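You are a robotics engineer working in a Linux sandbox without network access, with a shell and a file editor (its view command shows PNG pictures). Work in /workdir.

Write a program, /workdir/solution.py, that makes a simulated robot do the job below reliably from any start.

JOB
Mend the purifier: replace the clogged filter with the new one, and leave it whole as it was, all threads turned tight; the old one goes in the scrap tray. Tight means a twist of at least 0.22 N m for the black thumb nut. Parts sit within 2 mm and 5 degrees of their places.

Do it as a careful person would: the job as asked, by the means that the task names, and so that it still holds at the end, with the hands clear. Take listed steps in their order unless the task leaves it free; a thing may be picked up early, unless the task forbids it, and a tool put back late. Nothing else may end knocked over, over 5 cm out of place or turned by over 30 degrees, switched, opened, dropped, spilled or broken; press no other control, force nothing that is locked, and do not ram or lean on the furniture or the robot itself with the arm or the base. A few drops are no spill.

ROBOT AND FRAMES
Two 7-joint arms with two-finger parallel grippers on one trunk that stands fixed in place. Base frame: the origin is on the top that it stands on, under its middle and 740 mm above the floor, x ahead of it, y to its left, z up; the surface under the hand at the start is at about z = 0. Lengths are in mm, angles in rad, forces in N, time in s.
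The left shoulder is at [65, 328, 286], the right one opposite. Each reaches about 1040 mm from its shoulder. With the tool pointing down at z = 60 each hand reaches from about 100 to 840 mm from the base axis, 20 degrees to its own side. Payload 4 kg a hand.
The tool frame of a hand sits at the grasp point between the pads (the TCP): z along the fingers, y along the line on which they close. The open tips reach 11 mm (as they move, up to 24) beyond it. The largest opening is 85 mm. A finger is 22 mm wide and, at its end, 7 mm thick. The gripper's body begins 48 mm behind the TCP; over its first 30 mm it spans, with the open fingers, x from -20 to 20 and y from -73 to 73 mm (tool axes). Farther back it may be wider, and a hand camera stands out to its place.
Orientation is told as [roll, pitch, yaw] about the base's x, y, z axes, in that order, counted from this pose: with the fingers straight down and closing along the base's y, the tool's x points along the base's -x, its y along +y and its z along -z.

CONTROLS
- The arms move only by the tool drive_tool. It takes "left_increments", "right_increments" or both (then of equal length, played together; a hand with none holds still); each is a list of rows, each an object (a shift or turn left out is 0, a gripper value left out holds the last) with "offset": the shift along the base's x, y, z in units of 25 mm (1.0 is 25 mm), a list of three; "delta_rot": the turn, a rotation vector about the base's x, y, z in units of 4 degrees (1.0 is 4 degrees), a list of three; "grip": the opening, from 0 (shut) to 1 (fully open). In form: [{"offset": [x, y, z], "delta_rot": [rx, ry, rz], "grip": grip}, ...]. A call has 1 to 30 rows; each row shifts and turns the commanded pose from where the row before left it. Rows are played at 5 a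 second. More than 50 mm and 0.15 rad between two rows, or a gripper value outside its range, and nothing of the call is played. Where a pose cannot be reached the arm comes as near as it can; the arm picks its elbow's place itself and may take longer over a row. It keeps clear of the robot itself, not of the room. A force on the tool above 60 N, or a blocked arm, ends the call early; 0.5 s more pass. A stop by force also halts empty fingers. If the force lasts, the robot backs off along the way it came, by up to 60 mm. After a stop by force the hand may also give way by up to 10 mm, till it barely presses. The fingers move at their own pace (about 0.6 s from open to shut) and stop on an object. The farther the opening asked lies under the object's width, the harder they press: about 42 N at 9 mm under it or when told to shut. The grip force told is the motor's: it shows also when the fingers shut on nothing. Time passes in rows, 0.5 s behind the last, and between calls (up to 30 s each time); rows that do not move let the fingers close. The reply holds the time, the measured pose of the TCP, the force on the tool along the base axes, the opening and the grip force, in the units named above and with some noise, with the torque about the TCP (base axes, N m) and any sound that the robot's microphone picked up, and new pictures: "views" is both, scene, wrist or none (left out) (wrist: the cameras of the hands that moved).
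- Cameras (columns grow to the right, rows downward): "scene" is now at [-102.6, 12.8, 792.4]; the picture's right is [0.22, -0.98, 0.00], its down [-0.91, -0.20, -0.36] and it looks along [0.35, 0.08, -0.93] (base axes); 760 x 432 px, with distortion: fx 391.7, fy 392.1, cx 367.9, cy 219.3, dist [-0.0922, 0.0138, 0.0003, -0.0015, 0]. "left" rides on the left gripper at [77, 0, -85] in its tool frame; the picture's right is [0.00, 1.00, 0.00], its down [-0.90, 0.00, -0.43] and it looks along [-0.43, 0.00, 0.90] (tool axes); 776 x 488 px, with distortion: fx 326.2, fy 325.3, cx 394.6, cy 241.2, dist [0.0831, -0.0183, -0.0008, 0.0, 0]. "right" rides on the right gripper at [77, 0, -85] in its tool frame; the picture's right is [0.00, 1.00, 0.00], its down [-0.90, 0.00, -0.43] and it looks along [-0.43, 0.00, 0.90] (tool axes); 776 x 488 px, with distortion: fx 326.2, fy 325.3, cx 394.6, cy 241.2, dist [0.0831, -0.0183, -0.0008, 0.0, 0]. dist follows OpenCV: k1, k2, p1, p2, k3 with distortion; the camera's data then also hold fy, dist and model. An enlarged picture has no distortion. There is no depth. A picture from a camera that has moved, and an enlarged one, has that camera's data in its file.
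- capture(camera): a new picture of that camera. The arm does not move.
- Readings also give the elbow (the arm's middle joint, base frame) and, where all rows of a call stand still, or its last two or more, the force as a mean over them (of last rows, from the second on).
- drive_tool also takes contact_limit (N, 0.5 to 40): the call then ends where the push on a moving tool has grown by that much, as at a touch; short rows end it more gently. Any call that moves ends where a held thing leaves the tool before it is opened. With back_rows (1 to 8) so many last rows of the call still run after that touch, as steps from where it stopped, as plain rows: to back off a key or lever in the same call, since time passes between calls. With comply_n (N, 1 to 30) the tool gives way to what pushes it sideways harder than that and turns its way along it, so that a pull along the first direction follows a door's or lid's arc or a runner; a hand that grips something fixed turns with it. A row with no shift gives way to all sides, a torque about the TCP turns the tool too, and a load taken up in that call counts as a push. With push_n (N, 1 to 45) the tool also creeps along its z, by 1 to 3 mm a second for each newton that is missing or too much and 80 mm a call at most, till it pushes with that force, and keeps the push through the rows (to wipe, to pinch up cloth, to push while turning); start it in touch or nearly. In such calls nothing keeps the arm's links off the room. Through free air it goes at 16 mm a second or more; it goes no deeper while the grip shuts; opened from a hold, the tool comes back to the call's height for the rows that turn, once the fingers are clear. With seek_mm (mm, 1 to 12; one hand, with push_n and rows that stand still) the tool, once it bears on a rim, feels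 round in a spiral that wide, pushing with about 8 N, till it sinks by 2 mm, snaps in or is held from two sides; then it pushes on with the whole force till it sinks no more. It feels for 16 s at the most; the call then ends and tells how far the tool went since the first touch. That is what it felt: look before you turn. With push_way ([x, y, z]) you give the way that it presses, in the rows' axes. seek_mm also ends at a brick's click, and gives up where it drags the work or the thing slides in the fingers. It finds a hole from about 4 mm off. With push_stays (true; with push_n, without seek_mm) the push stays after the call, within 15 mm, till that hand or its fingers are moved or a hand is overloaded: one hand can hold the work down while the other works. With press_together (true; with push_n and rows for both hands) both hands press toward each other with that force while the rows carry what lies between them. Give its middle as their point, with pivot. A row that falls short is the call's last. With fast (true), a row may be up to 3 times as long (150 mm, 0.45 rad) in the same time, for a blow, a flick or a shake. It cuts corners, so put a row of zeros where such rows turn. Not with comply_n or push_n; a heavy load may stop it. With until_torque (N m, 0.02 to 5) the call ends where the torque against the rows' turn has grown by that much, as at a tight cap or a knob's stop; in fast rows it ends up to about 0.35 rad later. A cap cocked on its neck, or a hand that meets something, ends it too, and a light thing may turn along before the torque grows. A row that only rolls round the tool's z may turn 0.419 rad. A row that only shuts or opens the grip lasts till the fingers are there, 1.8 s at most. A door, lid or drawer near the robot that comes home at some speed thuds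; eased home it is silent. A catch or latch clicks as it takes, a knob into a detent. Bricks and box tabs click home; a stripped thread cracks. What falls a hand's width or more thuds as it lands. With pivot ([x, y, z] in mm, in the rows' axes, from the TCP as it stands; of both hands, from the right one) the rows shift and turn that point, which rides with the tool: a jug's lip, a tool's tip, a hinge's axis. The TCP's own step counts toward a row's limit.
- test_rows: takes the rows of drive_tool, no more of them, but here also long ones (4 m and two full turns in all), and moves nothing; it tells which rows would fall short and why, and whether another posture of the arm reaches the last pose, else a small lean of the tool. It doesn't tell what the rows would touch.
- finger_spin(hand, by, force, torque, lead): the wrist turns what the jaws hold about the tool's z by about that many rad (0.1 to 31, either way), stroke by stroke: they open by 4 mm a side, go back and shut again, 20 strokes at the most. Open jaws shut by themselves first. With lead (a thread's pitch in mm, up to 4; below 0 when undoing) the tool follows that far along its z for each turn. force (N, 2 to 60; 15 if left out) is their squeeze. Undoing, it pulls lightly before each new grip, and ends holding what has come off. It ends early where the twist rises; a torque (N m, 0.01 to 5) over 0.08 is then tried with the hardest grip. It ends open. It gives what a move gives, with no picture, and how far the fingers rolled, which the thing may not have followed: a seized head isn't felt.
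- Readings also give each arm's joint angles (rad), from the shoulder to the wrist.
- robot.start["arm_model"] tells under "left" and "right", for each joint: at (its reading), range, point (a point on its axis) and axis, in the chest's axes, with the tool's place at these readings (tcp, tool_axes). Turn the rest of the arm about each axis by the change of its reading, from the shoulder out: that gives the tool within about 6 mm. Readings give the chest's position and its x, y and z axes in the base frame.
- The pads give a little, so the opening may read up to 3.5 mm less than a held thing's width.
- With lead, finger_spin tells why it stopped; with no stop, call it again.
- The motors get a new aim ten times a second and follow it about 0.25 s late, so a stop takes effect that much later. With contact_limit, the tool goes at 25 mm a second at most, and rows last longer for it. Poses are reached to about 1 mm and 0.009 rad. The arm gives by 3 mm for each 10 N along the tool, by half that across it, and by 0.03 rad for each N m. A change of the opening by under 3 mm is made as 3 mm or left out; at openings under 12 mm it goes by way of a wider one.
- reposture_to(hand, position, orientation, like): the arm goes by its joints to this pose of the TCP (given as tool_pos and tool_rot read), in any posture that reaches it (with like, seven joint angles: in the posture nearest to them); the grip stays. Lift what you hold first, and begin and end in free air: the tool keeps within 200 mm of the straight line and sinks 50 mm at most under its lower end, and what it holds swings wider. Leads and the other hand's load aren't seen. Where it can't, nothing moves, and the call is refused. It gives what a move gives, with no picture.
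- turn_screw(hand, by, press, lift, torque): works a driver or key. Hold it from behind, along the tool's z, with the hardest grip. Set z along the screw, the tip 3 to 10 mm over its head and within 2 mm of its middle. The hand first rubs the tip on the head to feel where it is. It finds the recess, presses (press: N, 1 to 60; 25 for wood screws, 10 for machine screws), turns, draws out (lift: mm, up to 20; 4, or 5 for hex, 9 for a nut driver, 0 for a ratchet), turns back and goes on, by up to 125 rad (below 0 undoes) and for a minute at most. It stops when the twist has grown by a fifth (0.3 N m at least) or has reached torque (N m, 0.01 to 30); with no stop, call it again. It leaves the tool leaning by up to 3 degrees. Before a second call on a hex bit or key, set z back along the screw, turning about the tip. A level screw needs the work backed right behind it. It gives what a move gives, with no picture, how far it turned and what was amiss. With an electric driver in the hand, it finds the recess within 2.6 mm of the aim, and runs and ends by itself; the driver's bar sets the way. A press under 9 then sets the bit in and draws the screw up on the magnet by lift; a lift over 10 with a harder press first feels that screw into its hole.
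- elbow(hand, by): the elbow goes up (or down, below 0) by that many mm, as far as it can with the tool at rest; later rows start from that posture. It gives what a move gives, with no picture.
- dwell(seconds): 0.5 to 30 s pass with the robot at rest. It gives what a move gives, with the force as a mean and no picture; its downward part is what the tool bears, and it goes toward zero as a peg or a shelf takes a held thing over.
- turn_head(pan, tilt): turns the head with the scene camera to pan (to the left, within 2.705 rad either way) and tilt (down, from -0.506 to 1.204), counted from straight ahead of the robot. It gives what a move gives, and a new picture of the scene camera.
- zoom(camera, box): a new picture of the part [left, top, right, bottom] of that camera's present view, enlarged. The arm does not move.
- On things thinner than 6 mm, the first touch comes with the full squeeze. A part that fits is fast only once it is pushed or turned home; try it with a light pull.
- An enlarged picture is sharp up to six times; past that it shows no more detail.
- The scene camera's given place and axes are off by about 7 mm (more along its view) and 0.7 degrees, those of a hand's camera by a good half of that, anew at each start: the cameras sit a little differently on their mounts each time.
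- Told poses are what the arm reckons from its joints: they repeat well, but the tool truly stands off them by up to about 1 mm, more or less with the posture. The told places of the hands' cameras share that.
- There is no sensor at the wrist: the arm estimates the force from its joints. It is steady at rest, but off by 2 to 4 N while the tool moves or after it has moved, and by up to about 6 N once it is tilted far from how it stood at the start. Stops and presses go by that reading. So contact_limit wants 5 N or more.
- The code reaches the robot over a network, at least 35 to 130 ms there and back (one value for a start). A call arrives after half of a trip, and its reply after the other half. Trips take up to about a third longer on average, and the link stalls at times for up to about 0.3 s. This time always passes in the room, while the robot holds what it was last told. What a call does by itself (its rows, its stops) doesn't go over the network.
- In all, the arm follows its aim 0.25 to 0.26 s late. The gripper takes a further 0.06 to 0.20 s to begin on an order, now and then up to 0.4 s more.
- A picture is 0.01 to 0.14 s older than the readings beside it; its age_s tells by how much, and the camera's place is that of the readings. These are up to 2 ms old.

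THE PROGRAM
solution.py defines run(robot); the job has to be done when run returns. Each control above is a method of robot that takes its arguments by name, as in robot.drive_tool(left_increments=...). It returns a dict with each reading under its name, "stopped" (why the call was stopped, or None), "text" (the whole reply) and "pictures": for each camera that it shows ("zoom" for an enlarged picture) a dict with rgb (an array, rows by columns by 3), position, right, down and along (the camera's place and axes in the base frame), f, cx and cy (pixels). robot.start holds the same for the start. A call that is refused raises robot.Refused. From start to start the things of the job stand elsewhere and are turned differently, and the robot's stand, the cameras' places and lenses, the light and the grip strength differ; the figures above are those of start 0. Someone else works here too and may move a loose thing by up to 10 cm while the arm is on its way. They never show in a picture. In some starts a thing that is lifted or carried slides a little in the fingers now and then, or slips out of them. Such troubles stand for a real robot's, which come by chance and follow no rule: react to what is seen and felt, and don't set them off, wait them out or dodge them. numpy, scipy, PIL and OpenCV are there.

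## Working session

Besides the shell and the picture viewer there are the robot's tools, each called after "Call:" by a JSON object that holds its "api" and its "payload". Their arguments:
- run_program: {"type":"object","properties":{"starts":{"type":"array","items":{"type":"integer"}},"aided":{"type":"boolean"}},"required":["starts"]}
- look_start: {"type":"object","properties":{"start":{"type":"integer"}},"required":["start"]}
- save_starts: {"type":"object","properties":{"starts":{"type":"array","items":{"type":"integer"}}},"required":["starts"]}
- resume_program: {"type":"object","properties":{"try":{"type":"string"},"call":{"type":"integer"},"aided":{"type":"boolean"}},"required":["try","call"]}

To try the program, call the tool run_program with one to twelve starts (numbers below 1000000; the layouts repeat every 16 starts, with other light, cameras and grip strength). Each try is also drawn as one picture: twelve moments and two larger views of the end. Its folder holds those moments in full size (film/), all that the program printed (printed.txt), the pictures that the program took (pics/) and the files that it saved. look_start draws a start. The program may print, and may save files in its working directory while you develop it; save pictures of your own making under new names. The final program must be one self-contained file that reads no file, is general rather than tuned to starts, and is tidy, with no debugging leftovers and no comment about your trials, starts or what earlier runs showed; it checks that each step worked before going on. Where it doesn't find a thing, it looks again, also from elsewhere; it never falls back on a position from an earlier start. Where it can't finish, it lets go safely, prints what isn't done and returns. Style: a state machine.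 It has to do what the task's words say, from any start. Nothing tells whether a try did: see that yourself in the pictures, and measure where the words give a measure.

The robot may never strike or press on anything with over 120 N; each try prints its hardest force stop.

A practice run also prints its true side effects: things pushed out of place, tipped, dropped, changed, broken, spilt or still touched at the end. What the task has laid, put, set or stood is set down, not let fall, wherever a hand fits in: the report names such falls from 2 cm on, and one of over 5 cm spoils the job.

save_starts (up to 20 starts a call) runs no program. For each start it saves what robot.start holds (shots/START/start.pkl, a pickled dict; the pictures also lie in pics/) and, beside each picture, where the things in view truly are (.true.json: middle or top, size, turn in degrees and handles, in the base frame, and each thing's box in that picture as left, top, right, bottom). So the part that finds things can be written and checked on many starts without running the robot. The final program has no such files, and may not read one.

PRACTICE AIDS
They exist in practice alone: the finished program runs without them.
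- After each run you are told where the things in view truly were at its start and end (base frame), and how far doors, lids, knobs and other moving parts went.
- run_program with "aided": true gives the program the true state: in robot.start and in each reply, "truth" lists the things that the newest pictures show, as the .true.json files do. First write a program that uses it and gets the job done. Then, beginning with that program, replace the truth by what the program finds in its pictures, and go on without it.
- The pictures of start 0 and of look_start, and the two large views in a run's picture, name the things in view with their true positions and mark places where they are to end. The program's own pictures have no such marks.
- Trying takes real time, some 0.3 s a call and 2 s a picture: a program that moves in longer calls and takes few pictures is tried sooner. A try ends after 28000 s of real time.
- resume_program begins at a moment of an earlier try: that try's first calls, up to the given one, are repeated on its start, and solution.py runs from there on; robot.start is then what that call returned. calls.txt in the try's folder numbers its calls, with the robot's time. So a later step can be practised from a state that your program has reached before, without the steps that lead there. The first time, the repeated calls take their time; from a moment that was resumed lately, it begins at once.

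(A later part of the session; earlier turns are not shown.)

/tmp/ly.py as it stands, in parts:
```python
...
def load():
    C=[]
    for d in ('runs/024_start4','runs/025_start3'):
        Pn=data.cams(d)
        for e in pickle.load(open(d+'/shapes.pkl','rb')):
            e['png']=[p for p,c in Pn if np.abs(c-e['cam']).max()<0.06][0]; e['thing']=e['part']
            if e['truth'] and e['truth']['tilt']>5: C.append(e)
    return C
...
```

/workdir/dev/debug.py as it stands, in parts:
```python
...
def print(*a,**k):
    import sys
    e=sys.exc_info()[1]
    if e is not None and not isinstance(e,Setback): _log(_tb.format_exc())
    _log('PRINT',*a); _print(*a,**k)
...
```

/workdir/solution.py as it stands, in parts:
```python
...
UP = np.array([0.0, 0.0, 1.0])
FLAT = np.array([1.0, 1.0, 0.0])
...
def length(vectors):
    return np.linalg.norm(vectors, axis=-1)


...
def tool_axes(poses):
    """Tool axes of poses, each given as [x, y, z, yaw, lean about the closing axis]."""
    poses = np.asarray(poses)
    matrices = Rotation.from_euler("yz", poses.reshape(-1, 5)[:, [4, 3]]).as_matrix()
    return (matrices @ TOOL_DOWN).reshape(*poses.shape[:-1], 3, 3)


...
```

```bash
cd /workdir; python - <<'E'
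import pickle,numpy as np
np.set_printoptions(precision=2,suppress=True,linewidth=200)
Q=pickle.load(open('runs/039_start15/joints.pkl','rb'))
for q in Q:
    if q[0] in (29,34,40,43,44,45,46,57,101,109): print(q[0],q[1],np.array(q[3]),q[4],q[5],q[6])
s=pickle.load(open('shots/15/start.pkl','rb'))
print(s['arm_model']['right'].keys())
for k,v in s['arm_model']['right'].items(): print(k,np.array(v))
print(s['chest position'])
E
```

```text
29 elbow [ 1.51  0.54 -0.04  1.35  0.02  1.26  1.83] [78.9, -115.1, 647.0] [78.3, 181.9, 239.6] [-0.003, 0.004, 0.234]
34 drive_tool [ 1.88  0.65  0.55  1.5  -0.36  1.09 -0.49] [-11.8, -82.0, 618.1] [70.6, 185.7, 163.0] [-0.002, 0.003, -2.381]
40 drive_tool [ 1.85  0.71  0.52  1.55 -0.39  0.99 -0.46] [-11.0, -62.9, 603.9] [72.3, 186.8, 119.8] [-0.004, 0.003, -2.381]
43 drive_tool [ 1.84  0.71  0.5   1.55 -0.39  0.98 -0.43] [-8.9, -63.0, 604.0] [72.1, 186.9, 119.0] [-0.005, 0.003, -2.341]
44 drive_tool [ 1.84  0.7   0.48  1.54 -0.37  0.98 -0.38] [-6.0, -63.0, 604.1] [72.1, 186.9, 119.0] [-0.003, 0.004, -2.284]
45 drive_tool [ 1.83  0.7   0.47  1.54 -0.36  0.98 -0.34] [-3.8, -63.1, 605.0] [72.1, 186.9, 119.0] [-0.004, 0.004, -2.237]
46 drive_tool [ 1.82  0.7   0.46  1.54 -0.35  0.97 -0.31] [-1.9, -63.9, 606.0] [72.1, 186.9, 119.0] [-0.003, 0.004, -2.194]
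57 finger_spin [ 1.84  0.71  0.5   1.54 -0.38  0.99 -0.47] [-9.0, -62.1, 603.1] [71.7, 186.8, 118.4] [0.0, 0.0, -2.381]
101 drive_tool [ 1.97  0.76  0.77  1.56 -0.61  1.06 -0.11] [-48.2, -56.8, 588.1] [78.2, 186.6, 122.5] [-0.021, 0.001, -2.213]
109 drive_tool [ 2.01  0.7   0.81  1.51 -0.55  1.14 -0.69] [-51.9, -77.9, 604.1] [71.8, 186.5, 165.3] [-0.021, 0.005, -2.735]
dict_keys(['at', 'range', 'point', 'axis', 'slides', 'tcp', 'tool_axes'])
at [ 0.84  0.38  0.02  1.23 -0.01  1.53  2.32]
range [[-3.05  3.05]
 [-2.2   2.2 ]
 [-3.05  3.05]
 [ 0.03  2.53]
 [-3.05  3.05]
 [-2.04  2.04]
 [-3.05  3.05]]
point [[  60.  -330.  -128.3]
 [  64.  -333.6    0. ]
 [ 120.2 -280.   195.7]
 [ 167.  -217.9  391.3]
 [ 304.1  -61.   382.8]
 [ 376.    16.6  378.5]
 [ 375.7   16.8  211. ]]
axis [[ 0.    0.    1.  ]
 [-0.75  0.67  0.  ]
 [-0.24 -0.27 -0.93]
 [-0.73  0.68 -0.01]
 [-0.68 -0.73  0.04]
 [-0.73  0.68  0.  ]
 [ 0.   -0.    1.  ]]
slides [False False False False False False False]
tcp [375.5  16.8  69. ]
tool_axes [[-1. -0.  0.]
 [-0.  1.  0.]
 [-0.  0. -1.]]
[0.1, 0.0, 285.9]
```

```bash
cd /workdir; grep -v "  test ok" runs/039_start13/log.txt | awk '/===== fit_nut/{f=1} f' | cut -c1-200 | sed -n '1,75p'
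```

```text
===== fit_nut ['new filter', 'filter guard']
211 t488 drive_ l 8r [159 -112.8 164.5] [0 -0.14 0.98] F [-2.9 -0.3 0.3] Mz 0.06 gap 55.9 q7 0.7 E [97 111 643]   
212 t490 drive_ l 8r [159.2 -94.4 164.9] [0 -0.3 1.94] F [-3 1.5 -0.6] Mz -0.06 gap 55.9 q7 0.0 E [97 74 618]   
213 t493 drive_ l 8r [165.2 -240 165.6] [0 -0.33 2.12] F [-2.3 0.6 0.6] Mz -0.12 gap 55.9 q7 -0.2 E [127 -27 499]   
214 capt H[160 -130]z0y101 F[160 -130]z34y-140 G[160 -131]z34y102 N[164 -235]z0y7TILT180 O[92 137]z4y-153 T[93 137]z0y87
   FIND thumb nut r16 [164.6 -235.2 9] yaw 170 tilt 180 sup 0.77 n1 err [0.6 -0.2 0] 0.3s
   RES observe 0.52
215 t495 drive_ l 7r [166 -239.2 52.1] [0 -0.33 2.12] F [-1.6 0.7 1.1] Mz -0.12 gap 55.9 q7 -0.2 E [129 -47 460]   
216 t496 drive_ l 1r [166 -239.2 52.3] [0 -0.33 2.12] F [-1.7 0.6 1.1] Mz -0.13 gap 55.9 q7 -0.2 E [129 -46 461]   
217 t497 drive_ l 1r [167.1 -239.4 51] [0 -0.33 2.12] F [-1.6 0.6 0.8] Mz -0.06 gap 55.9 q7 -0.2 E [130 -47 460]   
218 t498 drive_ l 1r [167.1 -238.4 50.8] [0 -0.33 2.12] F [-1.7 -0.1 0.8] Mz 0.01 gap 55.9 q7 -0.2 E [129 -46 461]   
219 capt H[160 -130]z0y101 F[160 -130]z34y-140 G[160 -131]z34y102 N[164 -235]z0y7TILT180 O[92 137]z4y-153 T[93 137]z0y87
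   FIND thumb nut r16 [164.2 -235.6 9] yaw 350 tilt 180 sup 0.82 n1 err [0.2 -0.6 0] 0.3s
   RES observe 0.59
220 t499 drive_ l 1r [165.9 -238.5 51] [0 -0.33 2.12] F [-1.3 -0.1 0.5] Mz -0.05 gap 55.9 q7 -0.2 E [129 -46 461]   
221 t500 drive_ l 1r [166.2 -239.1 51.3] [0 -0.33 2.12] F [-1.3 0.6 0.5] Mz -0.05 gap 55.9 q7 -0.2 E [129 -47 461]   
222 t502 drive_ l 9r contact_limit=10.0 [166.4 -239.3 29.7] [0 -0.33 2.12] F [-1.5 1 1.3] Mz -0.14 gap 55.9 q7 -0.2 E [126 -52 449]   
223 t504 drive_ l 1r [166.5 -239.4 29.9] [0 -0.33 2.12] F [-1.9 1.5 3.5] Mz -0.11 gap 35.5 q7 -0.2 E [126 -52 449]   
DROP thumb nut row 3 of 7 from [166 -239 29 2 -0]
224 t506 drive_ l 7r [165.8 -238.8 164.5] [0 -0.33 2.12] F [-1.4 0.6 -0.5] Mz -0.08 gap 60.4 q7 -0.2 E [127 -26 501]   
PRINT Setback while trying to put the thumb nut back: the thumb nut has slipped out of the fingers
===== recover ['new filter', 'filter guard']
===== search ['new filter', 'filter guard']
225 capt H[160 -130]z0y101 F[160 -130]z34y-140 G[160 -131]z34y102 N[165 -226]z0y16TILT180 O[92 137]z4y-153 T[93 137]z0y87
   FIND thumb nut r120 [165.1 -227.2 9] yaw -0 tilt 180 sup 0.87 n1 err [0.1 -1.2 0] 5.1s
227 t514 drive_ l 8r [224.9 -197 170.5] [0 -0.1 3.04] F [-3.1 0.4 1.1] Mz 0.03 gap 85.2 q7 -0.9 E [99 46 594]   
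228 t516 drive_ l 8r [165.5 -227 180.3] [0 -0 -2.86] F [-1.7 -0.1 -0.4] Mz 0.09 gap 85.2 q7 -1.4 E [33 40 590]   
229 capt H[160 -130]z0y101 F[160 -130]z34y-140 G[160 -131]z34y102 N[165 -226]z0y16TILT180 O[92 137]z4y-153 T[93 137]z0y87
231 t518 drive_ l 8r [189.8 -213.3 180.9] [-0 -0 2.43] F [-1.9 1 -0.3] Mz 0.17 gap 85.2 q7 -0.4 E [78 56 605]   
232 t521 drive_ l 8r [214.6 -200.3 180.6] [0 -0 1.44] F [-2.6 0.1 0.2] Mz 0.07 gap 85.2 q7 0.5 E [121 72 613]   
233 t523 drive_ l 8r [239.7 -186.1 180.4] [-0 -0 0.45] F [-1.7 0.9 0.1] Mz 0.01 gap 85.2 q7 1.4 E [169 94 616]   
234 t525 drive_ l 8r [164.9 -227.6 179.4] [0 -0 0.02] F [-1.3 1.1 1.1] Mz 0.01 gap 85.2 q7 1.6 E [149 65 600]   
235 capt H[160 -130]z0y101 F[160 -130]z34y-140 G[160 -131]z34y102 N[165 -226]z0y16TILT180 O[92 137]z4y-153 T[93 137]z0y87
   MAKEOUT thumb nut [165 -227 0] [164.7 -227.4 9] yaw 0 tilt 180 sup 0.00 truth ([165.0, -226.0, 9.0], 180) 6.6s
===== fit_nut ['new filter', 'filter guard']
237 t534 drive_ l 8r [244.7 -99.8 172.7] [0 -0.18 1] F [-2.5 0.7 -0.3] Mz -0.13 gap 56.4 q7 0.9 E [126 109 638]   
238 t536 drive_ l 8r [165.8 -231 164.7] [-0 -0.33 1.86] F [-1.9 0.1 -0.1] Mz 0.0 gap 56.4 q7 -0.0 E [117 -27 502]   
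239 capt H[160 -130]z0y101 F[160 -130]z34y-140 G[160 -131]z34y102 N[165 -226]z0y16TILT180 O[92 137]z4y-153 T[93 137]z0y87
   FIND thumb nut r16 [165.3 -227.5 9] yaw 180 tilt 180 sup 0.87 n1 err [0.3 -1.5 0] 0.3s
   RES observe 0.57
240 t538 drive_ l 7r [166 -230.8 51.6] [-0 -0.33 1.85] F [-2.7 0.7 -0.3] Mz -0.03 gap 56.4 q7 0.0 E [116 -48 462]   
241 t539 drive_ l 1r [167 -231.5 51.6] [-0 -0.33 1.85] F [-2.4 0.4 -0.4] Mz -0.15 gap 56.4 q7 0.0 E [116 -48 462]   
242 t540 drive_ l 1r [167 -231.6 51.8] [-0 -0.33 1.85] F [-2.5 0.3 -0.5] Mz -0.14 gap 56.4 q7 0.0 E [116 -48 462]   
243 t541 drive_ l 1r [165.9 -231.4 51.5] [-0 -0.33 1.85] F [-1.9 0.3 -0.2] Mz -0.16 gap 56.4 q7 0.0 E [115 -48 462]   
244 capt H[160 -130]z0y101 F[160 -130]z34y-140 G[160 -131]z34y102 N[165 -226]z0y16TILT180 O[92 137]z4y-153 T[93 137]z0y87
   FIND thumb nut r16 [164.7 -227.1 9] yaw 360 tilt 180 sup 0.84 n1 err [-0.3 -1.1 0] 0.2s
   RES observe 0.69
245 t542 drive_ l 1r [166 -231.5 51.6] [-0 -0.33 1.85] F [-2 0.4 -0.2] Mz -0.17 gap 56.4 q7 0.0 E [116 -48 462]   
246 t542 drive_ l 1r [164.8 -230.4 51.9] [-0 -0.33 1.85] F [-1.9 -0.1 0.3] Mz 0.0 gap 56.4 q7 0.0 E [115 -47 464]   
247 t543 drive_ l 1r [166.1 -230.3 50.6] [-0 -0.33 1.85] F [-2 0 0.4] Mz -0.01 gap 56.4 q7 0.0 E [116 -48 463]   
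248 t544 drive_ l 1r [166.1 -231.4 51.6] [-0 -0.33 1.85] F [-2.4 -0.2 -0.5] Mz -0.16 gap 56.4 q7 0.0 E [116 -48 462]   
249 t546 drive_ l 9r contact_limit=10.0 [165.6 -230.9 29.8] [-0 -0.33 1.85] F [-3.3 0.8 0.7] Mz -0.04 gap 56.4 q7 0.0 E [116 -52 452]   
250 t548 drive_ l 1r [165.6 -230.8 29.8] [-0 -0.33 1.85] F [-3.6 0.8 0.8] Mz 0.01 gap 36.0 q7 0.0 E [116 -52 452]   
251 t550 drive_ l 7r [165.6 -231.1 165.6] [-0 -0.33 1.85] F [-2 1.6 -0.8] Mz -0.02 gap 36.0 q7 -0.0 E [118 -26 502]   
253 t552 drive_ l 9r [162.3 -199.1 166.2] [0 0.64 1.37] F [-1.3 0.7 0.8] Mz 0.2 gap 36.0 q7 1.1 E [210 187 652]   
254 t554 elbow l by=400 [162.5 -199.4 165.7] [0 0.64 1.37] F [-0.9 2.2 1.4] Mz 0.33 gap 36.0 q7 1.4 E [188 180 658]   
255 t557 drive_ l 9r [172.9 -116.8 165.7] [0 1.24 1.07] F [2.5 1.9 1] Mz 0.02 gap 36.0 q7 1.9 E [469 397 358]  STOP stopped in row 9 (left hand): the arm was blocked (upper arm on something outside); 
PRINT Setback while trying to put the thumb nut back: the left hand did not arrive (stopped in row 9 (left hand): the arm was blocked (upper arm on something outside); the commanded pose is now the me
===== recover ['new filter', 'filter guard']
===== fit_nut ['new filter', 'filter guard']
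257 t558 drive_ l 6r [171.6 -116.8 166] [0.03 1.25 1.07] F [2.1 1.4 0.9] Mz -0.14 gap 36.0 q7 1.9 E [469 397 358]  STOP stopped in row 2 (left hand): the arm was blocked (upper arm on something outsid
PRINT Setback while trying to put the thumb nut back: the left hand did not arrive (stopped in row 2 (left hand): the arm was blocked (upper arm on something outside); the commanded pose is now the me
===== recover ['new filter', 'filter guard']
===== fit_nut ['new filter', 'filter guard']
259 t559 drive_ l 6r [171 -116.3 166.2] [0.03 1.25 1.06] F [2.4 1.8 -0.1] Mz 0.18 gap 36.0 q7 1.9 E [469 397 358]  STOP stopped in row 2 (left hand): the arm was blocked (upper arm on something outsid
PRINT Setback while trying to put the thumb nut back: the left hand did not arrive (stopped in row 2 (left hand): the arm was blocked (upper arm on something outside); the commanded pose is now the me
===== recover ['new filter', 'filter guard']
===== fit_nut ['new filter', 'filter guard']
261 t560 drive_ l 5r [151 -104 166.2] [-0.01 1.24 0.99] F [1.9 2.3 0.9] Mz -0.03 gap 36.0 q7 1.9 E [469 397 358]  STOP stopped in row 3 (left hand): the arm was blocked (upper arm on something outside
PRINT Setback while trying to put the thumb nut back: the left hand did not arrive (stopped in row 3 (left hand): the arm was blocked (upper arm on something outside); the commanded pose is now the me
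===== recover ['new filter', 'filter guard']
===== fit_nut ['new filter', 'filter guard']
263 t561 drive_ l 9r [142.5 -98.7 166.4] [-0.01 1.25 0.97] F [1.4 2 0.8] Mz -0.07 gap 36.0 q7 1.9 E [469 397 359]  STOP stopped in row 2 (left hand): the arm was blocked (upper arm on something outsid
PRINT Setback while trying to put the thumb nut back: the left hand did not arrive (stopped in row 2 (left hand): the arm was blocked (upper arm on something outside); the commanded pose is now the me
===== recover ['new filter', 'filter guard']
```

View /workdir/runs/039_start13/film.png

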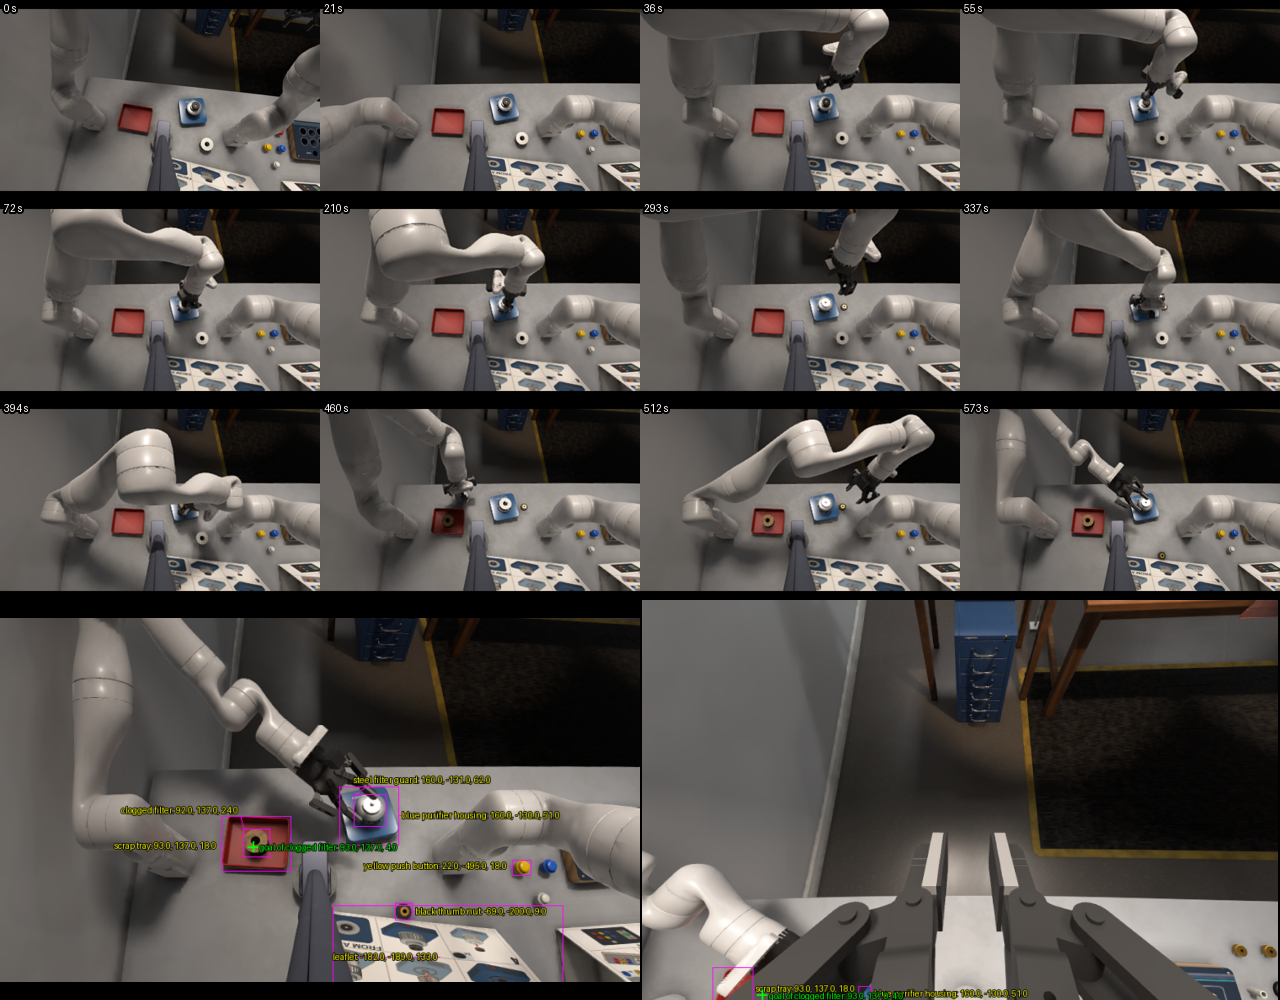

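```bash
cd /workdir; cat > /tmp/el.py <<'E'
import sys,glob,pickle; sys.path.insert(0,'/workdir')
import numpy as np
from solution import tool_axes,UP,length,FLAT
np.set_printoptions(precision=2,suppress=True,linewidth=200)
for f in sorted(sum([glob.glob('runs/'+a+'/joints.pkl') for a in sys.argv[1:]],[])):
    Q=pickle.load(open(f,'rb')); last=None
    for n,name,side,q,E,p,r,st in Q:
        sg=1 if side=='right' else -1; sh=np.array([63,-330*sg,286.]); z=tool_axes(np.array([*p,r[2],r[1]]))[:,2]; w=np.array(p)-310*z-sh
        out=sg*np.cross(w,UP); out/=length(out); sw=(np.array(E)-sh)@out; fw=w*FLAT/length(w*FLAT)
        if name!='reposture_to' and (abs(r[1])>0.6 and (last is None or abs(sw-last)>25) or abs(sw)>170):
            print(f[5:-11],n,name[:5],side[0],'lean %.2f out %.2f fwd %.2f'%(r[1],z@out,z@fw),'w %.0f swing %.0f Ey %.0f'%(length(w),sw,-sg*E[1]),np.array(q),'z%.0f'%p[2])
        last=sw
E
python /tmp/el.py '03[6-9]_*' | head -90
```

```text
036_start3 55 finge r lean 0.00 out -0.00 fwd -0.00 w 387 swing 183 Ey 198 [ 0.56  0.69 -1.13  2.04  0.82  0.96  2.23] z121
036_start3 56 drive r lean -0.01 out 0.00 fwd 0.00 w 385 swing 191 Ey 204 [ 0.52  0.7  -1.14  2.05  0.82  0.93  2.24] z119
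036_start3 57 drive r lean -0.01 out 0.00 fwd 0.00 w 385 swing 190 Ey 203 [ 0.53  0.7  -1.14  2.05  0.82  0.93  2.24] z119
036_start3 58 drive r lean -0.01 out 0.00 fwd 0.00 w 384 swing 191 Ey 204 [ 0.52  0.7  -1.14  2.05  0.82  0.93  2.24] z119
036_start3 59 drive r lean -0.01 out 0.00 fwd 0.00 w 384 swing 191 Ey 204 [ 0.53  0.7  -1.14  2.05  0.82  0.93  2.24] z119
036_start3 60 finge r lean 0.01 out -0.00 fwd -0.00 w 389 swing 196 Ey 204 [ 0.52  0.72 -1.17  2.03  0.82  0.97  2.17] z123
036_start3 61 drive r lean 0.01 out -0.00 fwd -0.00 w 387 swing 197 Ey 203 [ 0.52  0.72 -1.16  2.04  0.83  0.96  2.16] z119
036_start3 62 finge r lean 0.00 out -0.00 fwd -0.00 w 390 swing 193 Ey 206 [ 0.52  0.7  -1.17  2.03  0.81  0.97  2.1 ] z127
036_start3 63 drive r lean 0.00 out -0.00 fwd -0.00 w 390 swing 193 Ey 206 [ 0.52  0.7  -1.17  2.03  0.81  0.97  2.1 ] z127
036_start3 64 drive r lean 0.00 out -0.00 fwd -0.00 w 406 swing 190 Ey 228 [ 0.46  0.65 -1.25  1.98  0.72  1.06  2.17] z165
036_start4 57 finge r lean 0.01 out 0.00 fwd -0.01 w 486 swing 175 Ey 161 [ 0.62  0.82 -1.    1.69  0.78  1.09  2.48] z122
036_start4 58 drive r lean -0.00 out -0.00 fwd 0.00 w 484 swing 175 Ey 161 [ 0.61  0.82 -1.    1.7   0.78  1.07  2.48] z119
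036_start4 59 finge r lean 0.00 out -0.00 fwd -0.00 w 485 swing 177 Ey 161 [ 0.61  0.83 -1.03  1.7   0.8   1.1   2.4 ] z123
036_start4 60 drive r lean -0.00 out 0.00 fwd 0.00 w 483 swing 181 Ey 162 [ 0.6   0.84 -1.03  1.7   0.81  1.08  2.4 ] z119
036_start4 61 finge r lean 0.00 out -0.00 fwd -0.00 w 487 swing 180 Ey 165 [ 0.6   0.82 -1.04  1.69  0.78  1.1   2.35] z128
036_start4 62 drive r lean 0.00 out -0.00 fwd -0.00 w 487 swing 180 Ey 165 [ 0.6   0.83 -1.04  1.69  0.78  1.1   2.35] z128
036_start4 63 drive r lean 0.00 out -0.00 fwd -0.00 w 500 swing 176 Ey 178 [ 0.58  0.78 -1.08  1.64  0.73  1.18  2.39] z165
036_start6 1 drive l lean -0.00 out -0.00 fwd 0.00 w 535 swing 228 Ey 567 [ 2.07 -0.73  1.19  1.55  0.69  1.83  2.37] z380
036_start6 57 finge r lean 0.00 out -0.00 fwd -0.00 w 439 swing 172 Ey 188 [ 0.56  0.73 -1.02  1.87  0.76  0.99  2.43] z122
036_start6 58 drive r lean 0.00 out -0.00 fwd -0.00 w 437 swing 175 Ey 188 [ 0.56  0.74 -1.02  1.87  0.76  0.98  2.44] z119
036_start6 59 finge r lean -0.00 out 0.00 fwd 0.00 w 437 swing 192 Ey 194 [ 0.52  0.78 -1.1   1.87  0.81  1.02  2.33] z122
036_start6 60 drive r lean -0.00 out 0.00 fwd 0.00 w 435 swing 190 Ey 191 [ 0.53  0.78 -1.09  1.88  0.82  1.02  2.31] z119
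036_start6 61 drive r lean -0.00 out 0.00 fwd 0.00 w 435 swing 189 Ey 191 [ 0.53  0.78 -1.09  1.88  0.82  1.02  2.31] z119
036_start6 62 finge r lean -0.01 out 0.00 fwd 0.01 w 438 swing 188 Ey 195 [ 0.52  0.76 -1.1   1.87  0.8   1.03  2.26] z128
036_start6 63 drive r lean -0.01 out 0.00 fwd 0.01 w 438 swing 188 Ey 195 [ 0.52  0.76 -1.1   1.87  0.8   1.03  2.26] z127
036_start6 64 drive r lean -0.01 out 0.00 fwd 0.01 w 452 swing 185 Ey 212 [ 0.48  0.71 -1.16  1.81  0.73  1.11  2.31] z165
036_start7 53 finge r lean 0.01 out -0.00 fwd -0.01 w 459 swing 174 Ey 170 [ 0.61  0.77 -1.02  1.79  0.77  1.04  2.44] z123
036_start7 54 drive r lean 0.00 out -0.00 fwd -0.00 w 454 swing 178 Ey 173 [ 0.6   0.78 -1.02  1.81  0.78  1.02  2.43] z119
036_start7 55 finge r lean -0.00 out 0.00 fwd 0.00 w 453 swing 187 Ey 176 [ 0.57  0.8  -1.07  1.81  0.81  1.04  2.34] z122
036_start7 56 drive r lean -0.00 out 0.00 fwd 0.00 w 453 swing 188 Ey 175 [ 0.58  0.8  -1.07  1.81  0.82  1.04  2.34] z119
036_start7 57 finge r lean -0.01 out 0.00 fwd 0.00 w 454 swing 186 Ey 178 [ 0.57  0.79 -1.08  1.81  0.8   1.05  2.29] z127
036_start7 58 drive r lean -0.01 out 0.00 fwd 0.00 w 454 swing 186 Ey 178 [ 0.57  0.79 -1.08  1.81  0.8   1.05  2.29] z127
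036_start7 59 drive r lean -0.01 out 0.00 fwd 0.00 w 469 swing 183 Ey 194 [ 0.54  0.73 -1.13  1.76  0.74  1.14  2.34] z165
038_start11 56 finge r lean 0.00 out -0.00 fwd -0.00 w 414 swing 195 Ey 195 [ 0.53  0.76 -1.14  1.95  0.83  1.01  2.3 ] z121
038_start11 57 drive r lean 0.00 out -0.00 fwd -0.00 w 412 swing 195 Ey 195 [ 0.52  0.76 -1.13  1.96  0.84  1.    2.3 ] z119
038_start11 58 drive r lean 0.00 out -0.00 fwd -0.00 w 413 swing 194 Ey 193 [ 0.53  0.76 -1.13  1.95  0.84  1.    2.3 ] z119
038_start11 59 drive r lean 0.00 out -0.00 fwd -0.00 w 412 swing 195 Ey 195 [ 0.52  0.76 -1.13  1.96  0.84  1.    2.3 ] z119
038_start11 60 drive r lean 0.00 out -0.00 fwd -0.00 w 413 swing 194 Ey 194 [ 0.53  0.76 -1.13  1.95  0.84  1.    2.3 ] z120
038_start11 61 finge r lean -0.01 out 0.00 fwd 0.01 w 410 swing 193 Ey 196 [ 0.53  0.75 -1.13  1.96  0.84  1.    2.23] z121
038_start11 62 drive r lean -0.01 out 0.00 fwd 0.00 w 410 swing 195 Ey 196 [ 0.52  0.76 -1.13  1.96  0.84  0.99  2.23] z119
038_start11 63 finge r lean -0.01 out 0.00 fwd 0.01 w 413 swing 188 Ey 198 [ 0.53  0.73 -1.13  1.95  0.82  1.    2.18] z127
038_start11 64 drive r lean -0.01 out 0.00 fwd 0.00 w 414 swing 191 Ey 199 [ 0.52  0.73 -1.13  1.95  0.81  1.    2.19] z127
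038_start11 65 drive r lean -0.01 out 0.00 fwd 0.01 w 429 swing 188 Ey 219 [ 0.47  0.68 -1.2   1.9   0.73  1.09  2.25] z165
038_start12 51 finge r lean -0.00 out -0.00 fwd 0.00 w 423 swing 187 Ey 178 [ 0.59  0.75 -1.1   1.92  0.83  1.    2.53] z121
038_start12 52 drive r lean -0.00 out -0.00 fwd 0.00 w 423 swing 191 Ey 178 [ 0.59  0.76 -1.1   1.92  0.83  1.    2.54] z119
038_start12 53 drive r lean -0.00 out -0.00 fwd 0.00 w 422 swing 191 Ey 179 [ 0.58  0.76 -1.11  1.92  0.82  1.    2.54] z120
038_start12 54 drive r lean -0.00 out -0.00 fwd 0.00 w 422 swing 191 Ey 179 [ 0.58  0.76 -1.11  1.92  0.82  1.    2.54] z120
038_start12 55 drive r lean -0.00 out -0.00 fwd 0.00 w 423 swing 191 Ey 178 [ 0.59  0.76 -1.1   1.92  0.83  1.    2.54] z118
038_start12 56 finge r lean -0.01 out -0.00 fwd 0.01 w 421 swing 196 Ey 179 [ 0.58  0.78 -1.15  1.93  0.87  1.03  2.43] z121
038_start12 57 drive r lean 0.00 out 0.00 fwd -0.00 w 424 swing 201 Ey 178 [ 0.57  0.79 -1.15  1.91  0.85  1.04  2.44] z120
038_start12 58 finge r lean -0.00 out -0.00 fwd 0.00 w 424 swing 197 Ey 182 [ 0.57  0.78 -1.16  1.91  0.85  1.05  2.37] z128
038_start12 59 drive r lean 0.00 out 0.00 fwd -0.00 w 425 swing 201 Ey 183 [ 0.56  0.78 -1.17  1.91  0.84  1.05  2.39] z128
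038_start12 60 drive r lean 0.00 out 0.00 fwd -0.00 w 440 swing 198 Ey 201 [ 0.52  0.73 -1.23  1.86  0.77  1.14  2.44] z165
038_start12 405 drive r lean 0.63 out -0.58 fwd -0.08 w 525 swing 139 Ey 149 [ 0.65  0.83 -0.79  1.55 -0.1   0.93  1.63] z166
038_start12 406 elbow r lean 0.63 out -0.58 fwd -0.08 w 525 swing 52 Ey 117 [ 0.92  0.71 -0.29  1.56 -0.52  1.03  1.97] z165
038_start12 505 drive r lean -0.72 out -0.30 fwd -0.59 w 691 swing -42 Ey -45 [ 1.42  1.12  0.41  0.71 -0.61  2.04 -0.34] z165
038_start12 529 drive r lean -0.71 out -0.18 fwd -0.63 w 549 swing -30 Ey 60 [ 1.24  0.74  0.21  1.48 -0.26  1.64 -0.1 ] z171
038_start12 551 drive r lean -0.71 out -0.17 fwd -0.63 w 550 swing -47 Ey 52 [ 1.31  0.76  0.31  1.48 -0.29  1.66 -0.05] z172
038_start12 604 drive r lean 1.24 out -0.69 fwd -0.65 w 659 swing 63 Ey 2 [ 0.98  1.25 -0.4   0.91 -0.55  1.84  2.27] z165
038_start9 54 finge r lean -0.01 out 0.00 fwd 0.01 w 471 swing 172 Ey 163 [ 0.63  0.79 -1.    1.75  0.77  1.04  2.45] z122
038_start9 55 drive r lean -0.01 out 0.00 fwd 0.00 w 471 swing 174 Ey 163 [ 0.62  0.8  -1.    1.75  0.77  1.04  2.46] z120
038_start9 56 finge r lean -0.01 out 0.00 fwd 0.01 w 472 swing 185 Ey 168 [ 0.59  0.82 -1.05  1.75  0.8   1.06  2.37] z123
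038_start9 57 drive r lean -0.00 out 0.00 fwd 0.00 w 472 swing 182 Ey 163 [ 0.61  0.82 -1.04  1.75  0.81  1.06  2.36] z119
038_start9 58 finge r lean -0.00 out 0.00 fwd 0.00 w 475 swing 180 Ey 166 [ 0.61  0.81 -1.04  1.74  0.79  1.08  2.31] z127
038_start9 59 drive r lean -0.00 out 0.00 fwd 0.00 w 474 swing 180 Ey 166 [ 0.61  0.81 -1.04  1.74  0.79  1.08  2.31] z127
038_start9 60 drive r lean -0.00 out 0.00 fwd 0.00 w 488 swing 177 Ey 181 [ 0.58  0.76 -1.09  1.69  0.73  1.16  2.35] z165
039_start13 253 drive l lean 0.64 out -0.32 fwd 0.50 w 396 swing 85 Ey 187 [ 0.79  0.52 -0.55  2.02 -0.51  0.13  1.06] z166
039_start13 255 drive l lean 1.24 out -0.93 fwd 0.14 w 314 swing 298 Ey 397 [-0.14  1.41 -1.29  2.27 -0.28 -0.04  1.9 ] z166
039_start13 257 drive l lean 1.25 out -0.94 fwd 0.14 w 313 swing 298 Ey 397 [-0.14  1.41 -1.28  2.24 -0.27  0.01  1.9 ] z166
039_start13 259 drive l lean 1.25 out -0.94 fwd 0.13 w 315 swing 297 Ey 397 [-0.14  1.41 -1.28  2.23 -0.26  0.03  1.89] z166
039_start13 261 drive l lean 1.24 out -0.94 fwd 0.07 w 312 swing 298 Ey 397 [-0.14  1.41 -1.28  2.29 -0.25 -0.01  1.89] z166
039_start13 263 drive l lean 1.25 out -0.95 fwd 0.04 w 309 swing 299 Ey 397 [-0.14  1.41 -1.27  2.29 -0.24  0.02  1.89] z166
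039_start13 265 drive l lean 1.25 out -0.95 fwd 0.03 w 306 swing 298 Ey 397 [-0.14  1.41 -1.27  2.29 -0.23  0.05  1.89] z167
039_start13 267 drive l lean 1.26 out -0.95 fwd 0.02 w 305 swing 297 Ey 397 [-0.14  1.41 -1.26  2.27 -0.22  0.11  1.89] z167
039_start13 268 drive l lean 1.27 out -0.95 fwd 0.02 w 319 swing 302 Ey 396 [-0.13  1.58 -1.16  2.27 -0.1   0.    1.96] z107
039_start13 269 drive l lean 1.26 out -0.95 fwd 0.01 w 320 swing 299 Ey 395 [-0.13  1.57 -1.16  2.25 -0.1   0.04  1.95] z107
039_start13 270 drive l lean 1.26 out -0.95 fwd 0.02 w 308 swing 299 Ey 397 [-0.14  1.43 -1.27  2.29 -0.17  0.06  1.85] z166
039_start13 271 elbow l lean 1.26 out -0.95 fwd 0.02 w 309 swing 246 Ey 351 [-0.03  1.17 -0.99  2.29 -1.41  0.38  3.06] z165
039_start14 169 drive l lean 0.80 out -0.69 fwd 0.21 w 510 swing 182 Ey 159 [ 0.55  0.95 -1.    1.61  0.02  0.55  1.21] z180
039_start14 170 elbow l lean 0.80 out -0.69 fwd 0.20 w 510 swing 54 Ey 115 [ 0.92  0.72 -0.29  1.63 -0.89  0.76  1.92] z180
039_start14 180 drive l lean 0.65 out -0.32 fwd 0.51 w 447 swing 24 Ey 126 [ 1.2   0.56 -0.13  1.86 -1.02  0.3   1.49] z165
039_start14 182 drive l lean 0.65 out -0.33 fwd 0.51 w 432 swing 151 Ey 95 [ 0.83  0.9  -0.72  1.9  -1.14 -0.16  1.86] z70
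039_start14 191 drive l lean 0.65 out -0.33 fwd 0.51 w 431 swing 183 Ey 83 [ 0.77  1.04 -0.81  1.9  -0.96 -0.29  1.79] z30
039_start14 192 drive l lean 0.65 out -0.33 fwd 0.51 w 431 swing 183 Ey 83 [ 0.77  1.04 -0.81  1.9  -0.96 -0.29  1.79] z30
039_start14 193 drive l lean 0.65 out -0.33 fwd 0.51 w 449 swing 17 Ey 125 [ 1.23  0.55 -0.08  1.85 -1.04  0.33  1.51] z166
039_start14 195 drive l lean 0.65 out -0.30 fwd 0.53 w 338 swing 49 Ey 195 [ 1.05  0.39 -0.37  2.22 -1.74  0.15  2.2 ] z165
039_start14 198 drive l lean 0.65 out 0.29 fwd 0.53 w 271 swing -77 Ey 300 [ 2.9   0.16  1.75  2.47 -2.66 -0.1   2.34] z216
039_start14 199 drive l lean 0.65 out 0.56 fwd 0.23 w 343 swing -109 Ey 254 [ 2.5   0.25  1.72  2.23 -2.66 -0.61  1.84] z266
039_start14 201 elbow l lean 0.65 out 0.49 fwd -0.34 w 526 swing -60 Ey 118 [ 1.36  0.54  0.47  1.57 -2.8  -1.4   1.  ] z253
039_start14 202 drive l lean 0.65 out -0.01 fwd -0.60 w 682 swing 24 Ey 35 [ 0.99  1.01 -0.16  0.76 -3.06 -2.02 -0.08] z203
```

```bash
cd /workdir; cat > /tmp/el2.py <<'E'
import sys,glob,pickle; sys.path.insert(0,'/workdir')
import numpy as np
from solution import tool_axes,UP,length,FLAT
R=[]
for f in sorted(sum([glob.glob('runs/'+a+'/joints.pkl') for a in sys.argv[1:]],[])):
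    Q=pickle.load(open(f,'rb')); worst=None
    for n,name,side,q,E,p,r,st in Q:
        if name!='drive_tool' or p[2]>370: continue
        sg=1 if side=='right' else -1; sh=np.array([63,-330*sg,286.]); z=tool_axes(np.array([*p,r[2],r[1]]))[:,2]; w=np.array(p)-310*z-sh
        out=sg*np.cross(w,UP); out/=length(out); sw=(np.array(E)-sh)@out; fw=w*FLAT/length(w*FLAT); d=length(w)
        sl=np.arcsin(w[2]/d)-np.arccos(np.clip((314**2+d*d-421**2)/(628*d),-1,1)); bend=z@fw*np.sin(sl)-z[2]*np.cos(sl); s=abs(z@out)-bend
        R.append((s,sw,-sg*E[1],q[5],q[4]))
        if worst is None or s>worst[0]: worst=(s,n,r[1],sw,-sg*E[1],q[4],q[5],p[2],d)
    if worst and worst[0]>-0.1: print(f[5:-11],'strain %.2f n%d lean %.2f swing %.0f Ey %.0f q5 %.2f q6 %.2f z%.0f d%.0f'%worst)
R=np.array(R)
for a,b in zip([-2,-.6,-.4,-.2,0,.2,.4],[-.6,-.4,-.2,0,.2,.4,2]):
    m=(R[:,0]>a)&(R[:,0]<=b); print(a,b,m.sum(),'maxEy',R[m,2].max().round(),'max swing',R[m,1].max().round(),'min q6',R[m,3].min().round(2),'max|q5|',np.abs(R[m,4]).max().round(2))
E
python /tmp/el2.py '03[2-9]_*'
```

```text
035_start8 strain -0.07 n198 lean 0.35 swing 53 Ey 38 q5 -0.29 q6 0.41 z29 d473
036_start7 strain 0.03 n138 lean -0.36 swing -49 Ey 108 q5 -1.06 q6 0.59 z66 d379
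038_start12 strain 0.27 n614 lean 0.82 swing 21 Ey 148 q5 -0.95 q6 1.01 z206 d463
039_start13 strain 1.07 n257 lean 1.25 swing 298 Ey 397 q5 -0.27 q6 0.01 z166 d313
039_start14 strain 0.50 n192 lean 0.65 swing 183 Ey 83 q5 -0.96 q6 -0.29 z30 d431
039_start6 strain 1.08 n262 lean 0.85 swing 2 Ey 27 q5 0.53 q6 -0.92 z39 d301
-2 -0.6 2937 maxEy 408.0 max swing 229.0 min q6 -2.02 max|q5| 3.06
-0.6 -0.4 299 maxEy 377.0 max swing 137.0 min q6 -1.83 max|q5| 3.05
-0.4 -0.2 174 maxEy 335.0 max swing 192.0 min q6 -1.42 max|q5| 3.02
-0.2 0 49 maxEy 361.0 max swing 139.0 min q6 0.19 max|q5| 0.96
0 0.2 18 maxEy 300.0 max swing 63.0 min q6 -0.61 max|q5| 2.66
0.2 0.4 4 maxEy 195.0 max swing 182.0 min q6 0.13 max|q5| 1.74
0.4 2 37 maxEy 397.0 max swing 302.0 min q6 -0.92 max|q5| 2.04
```

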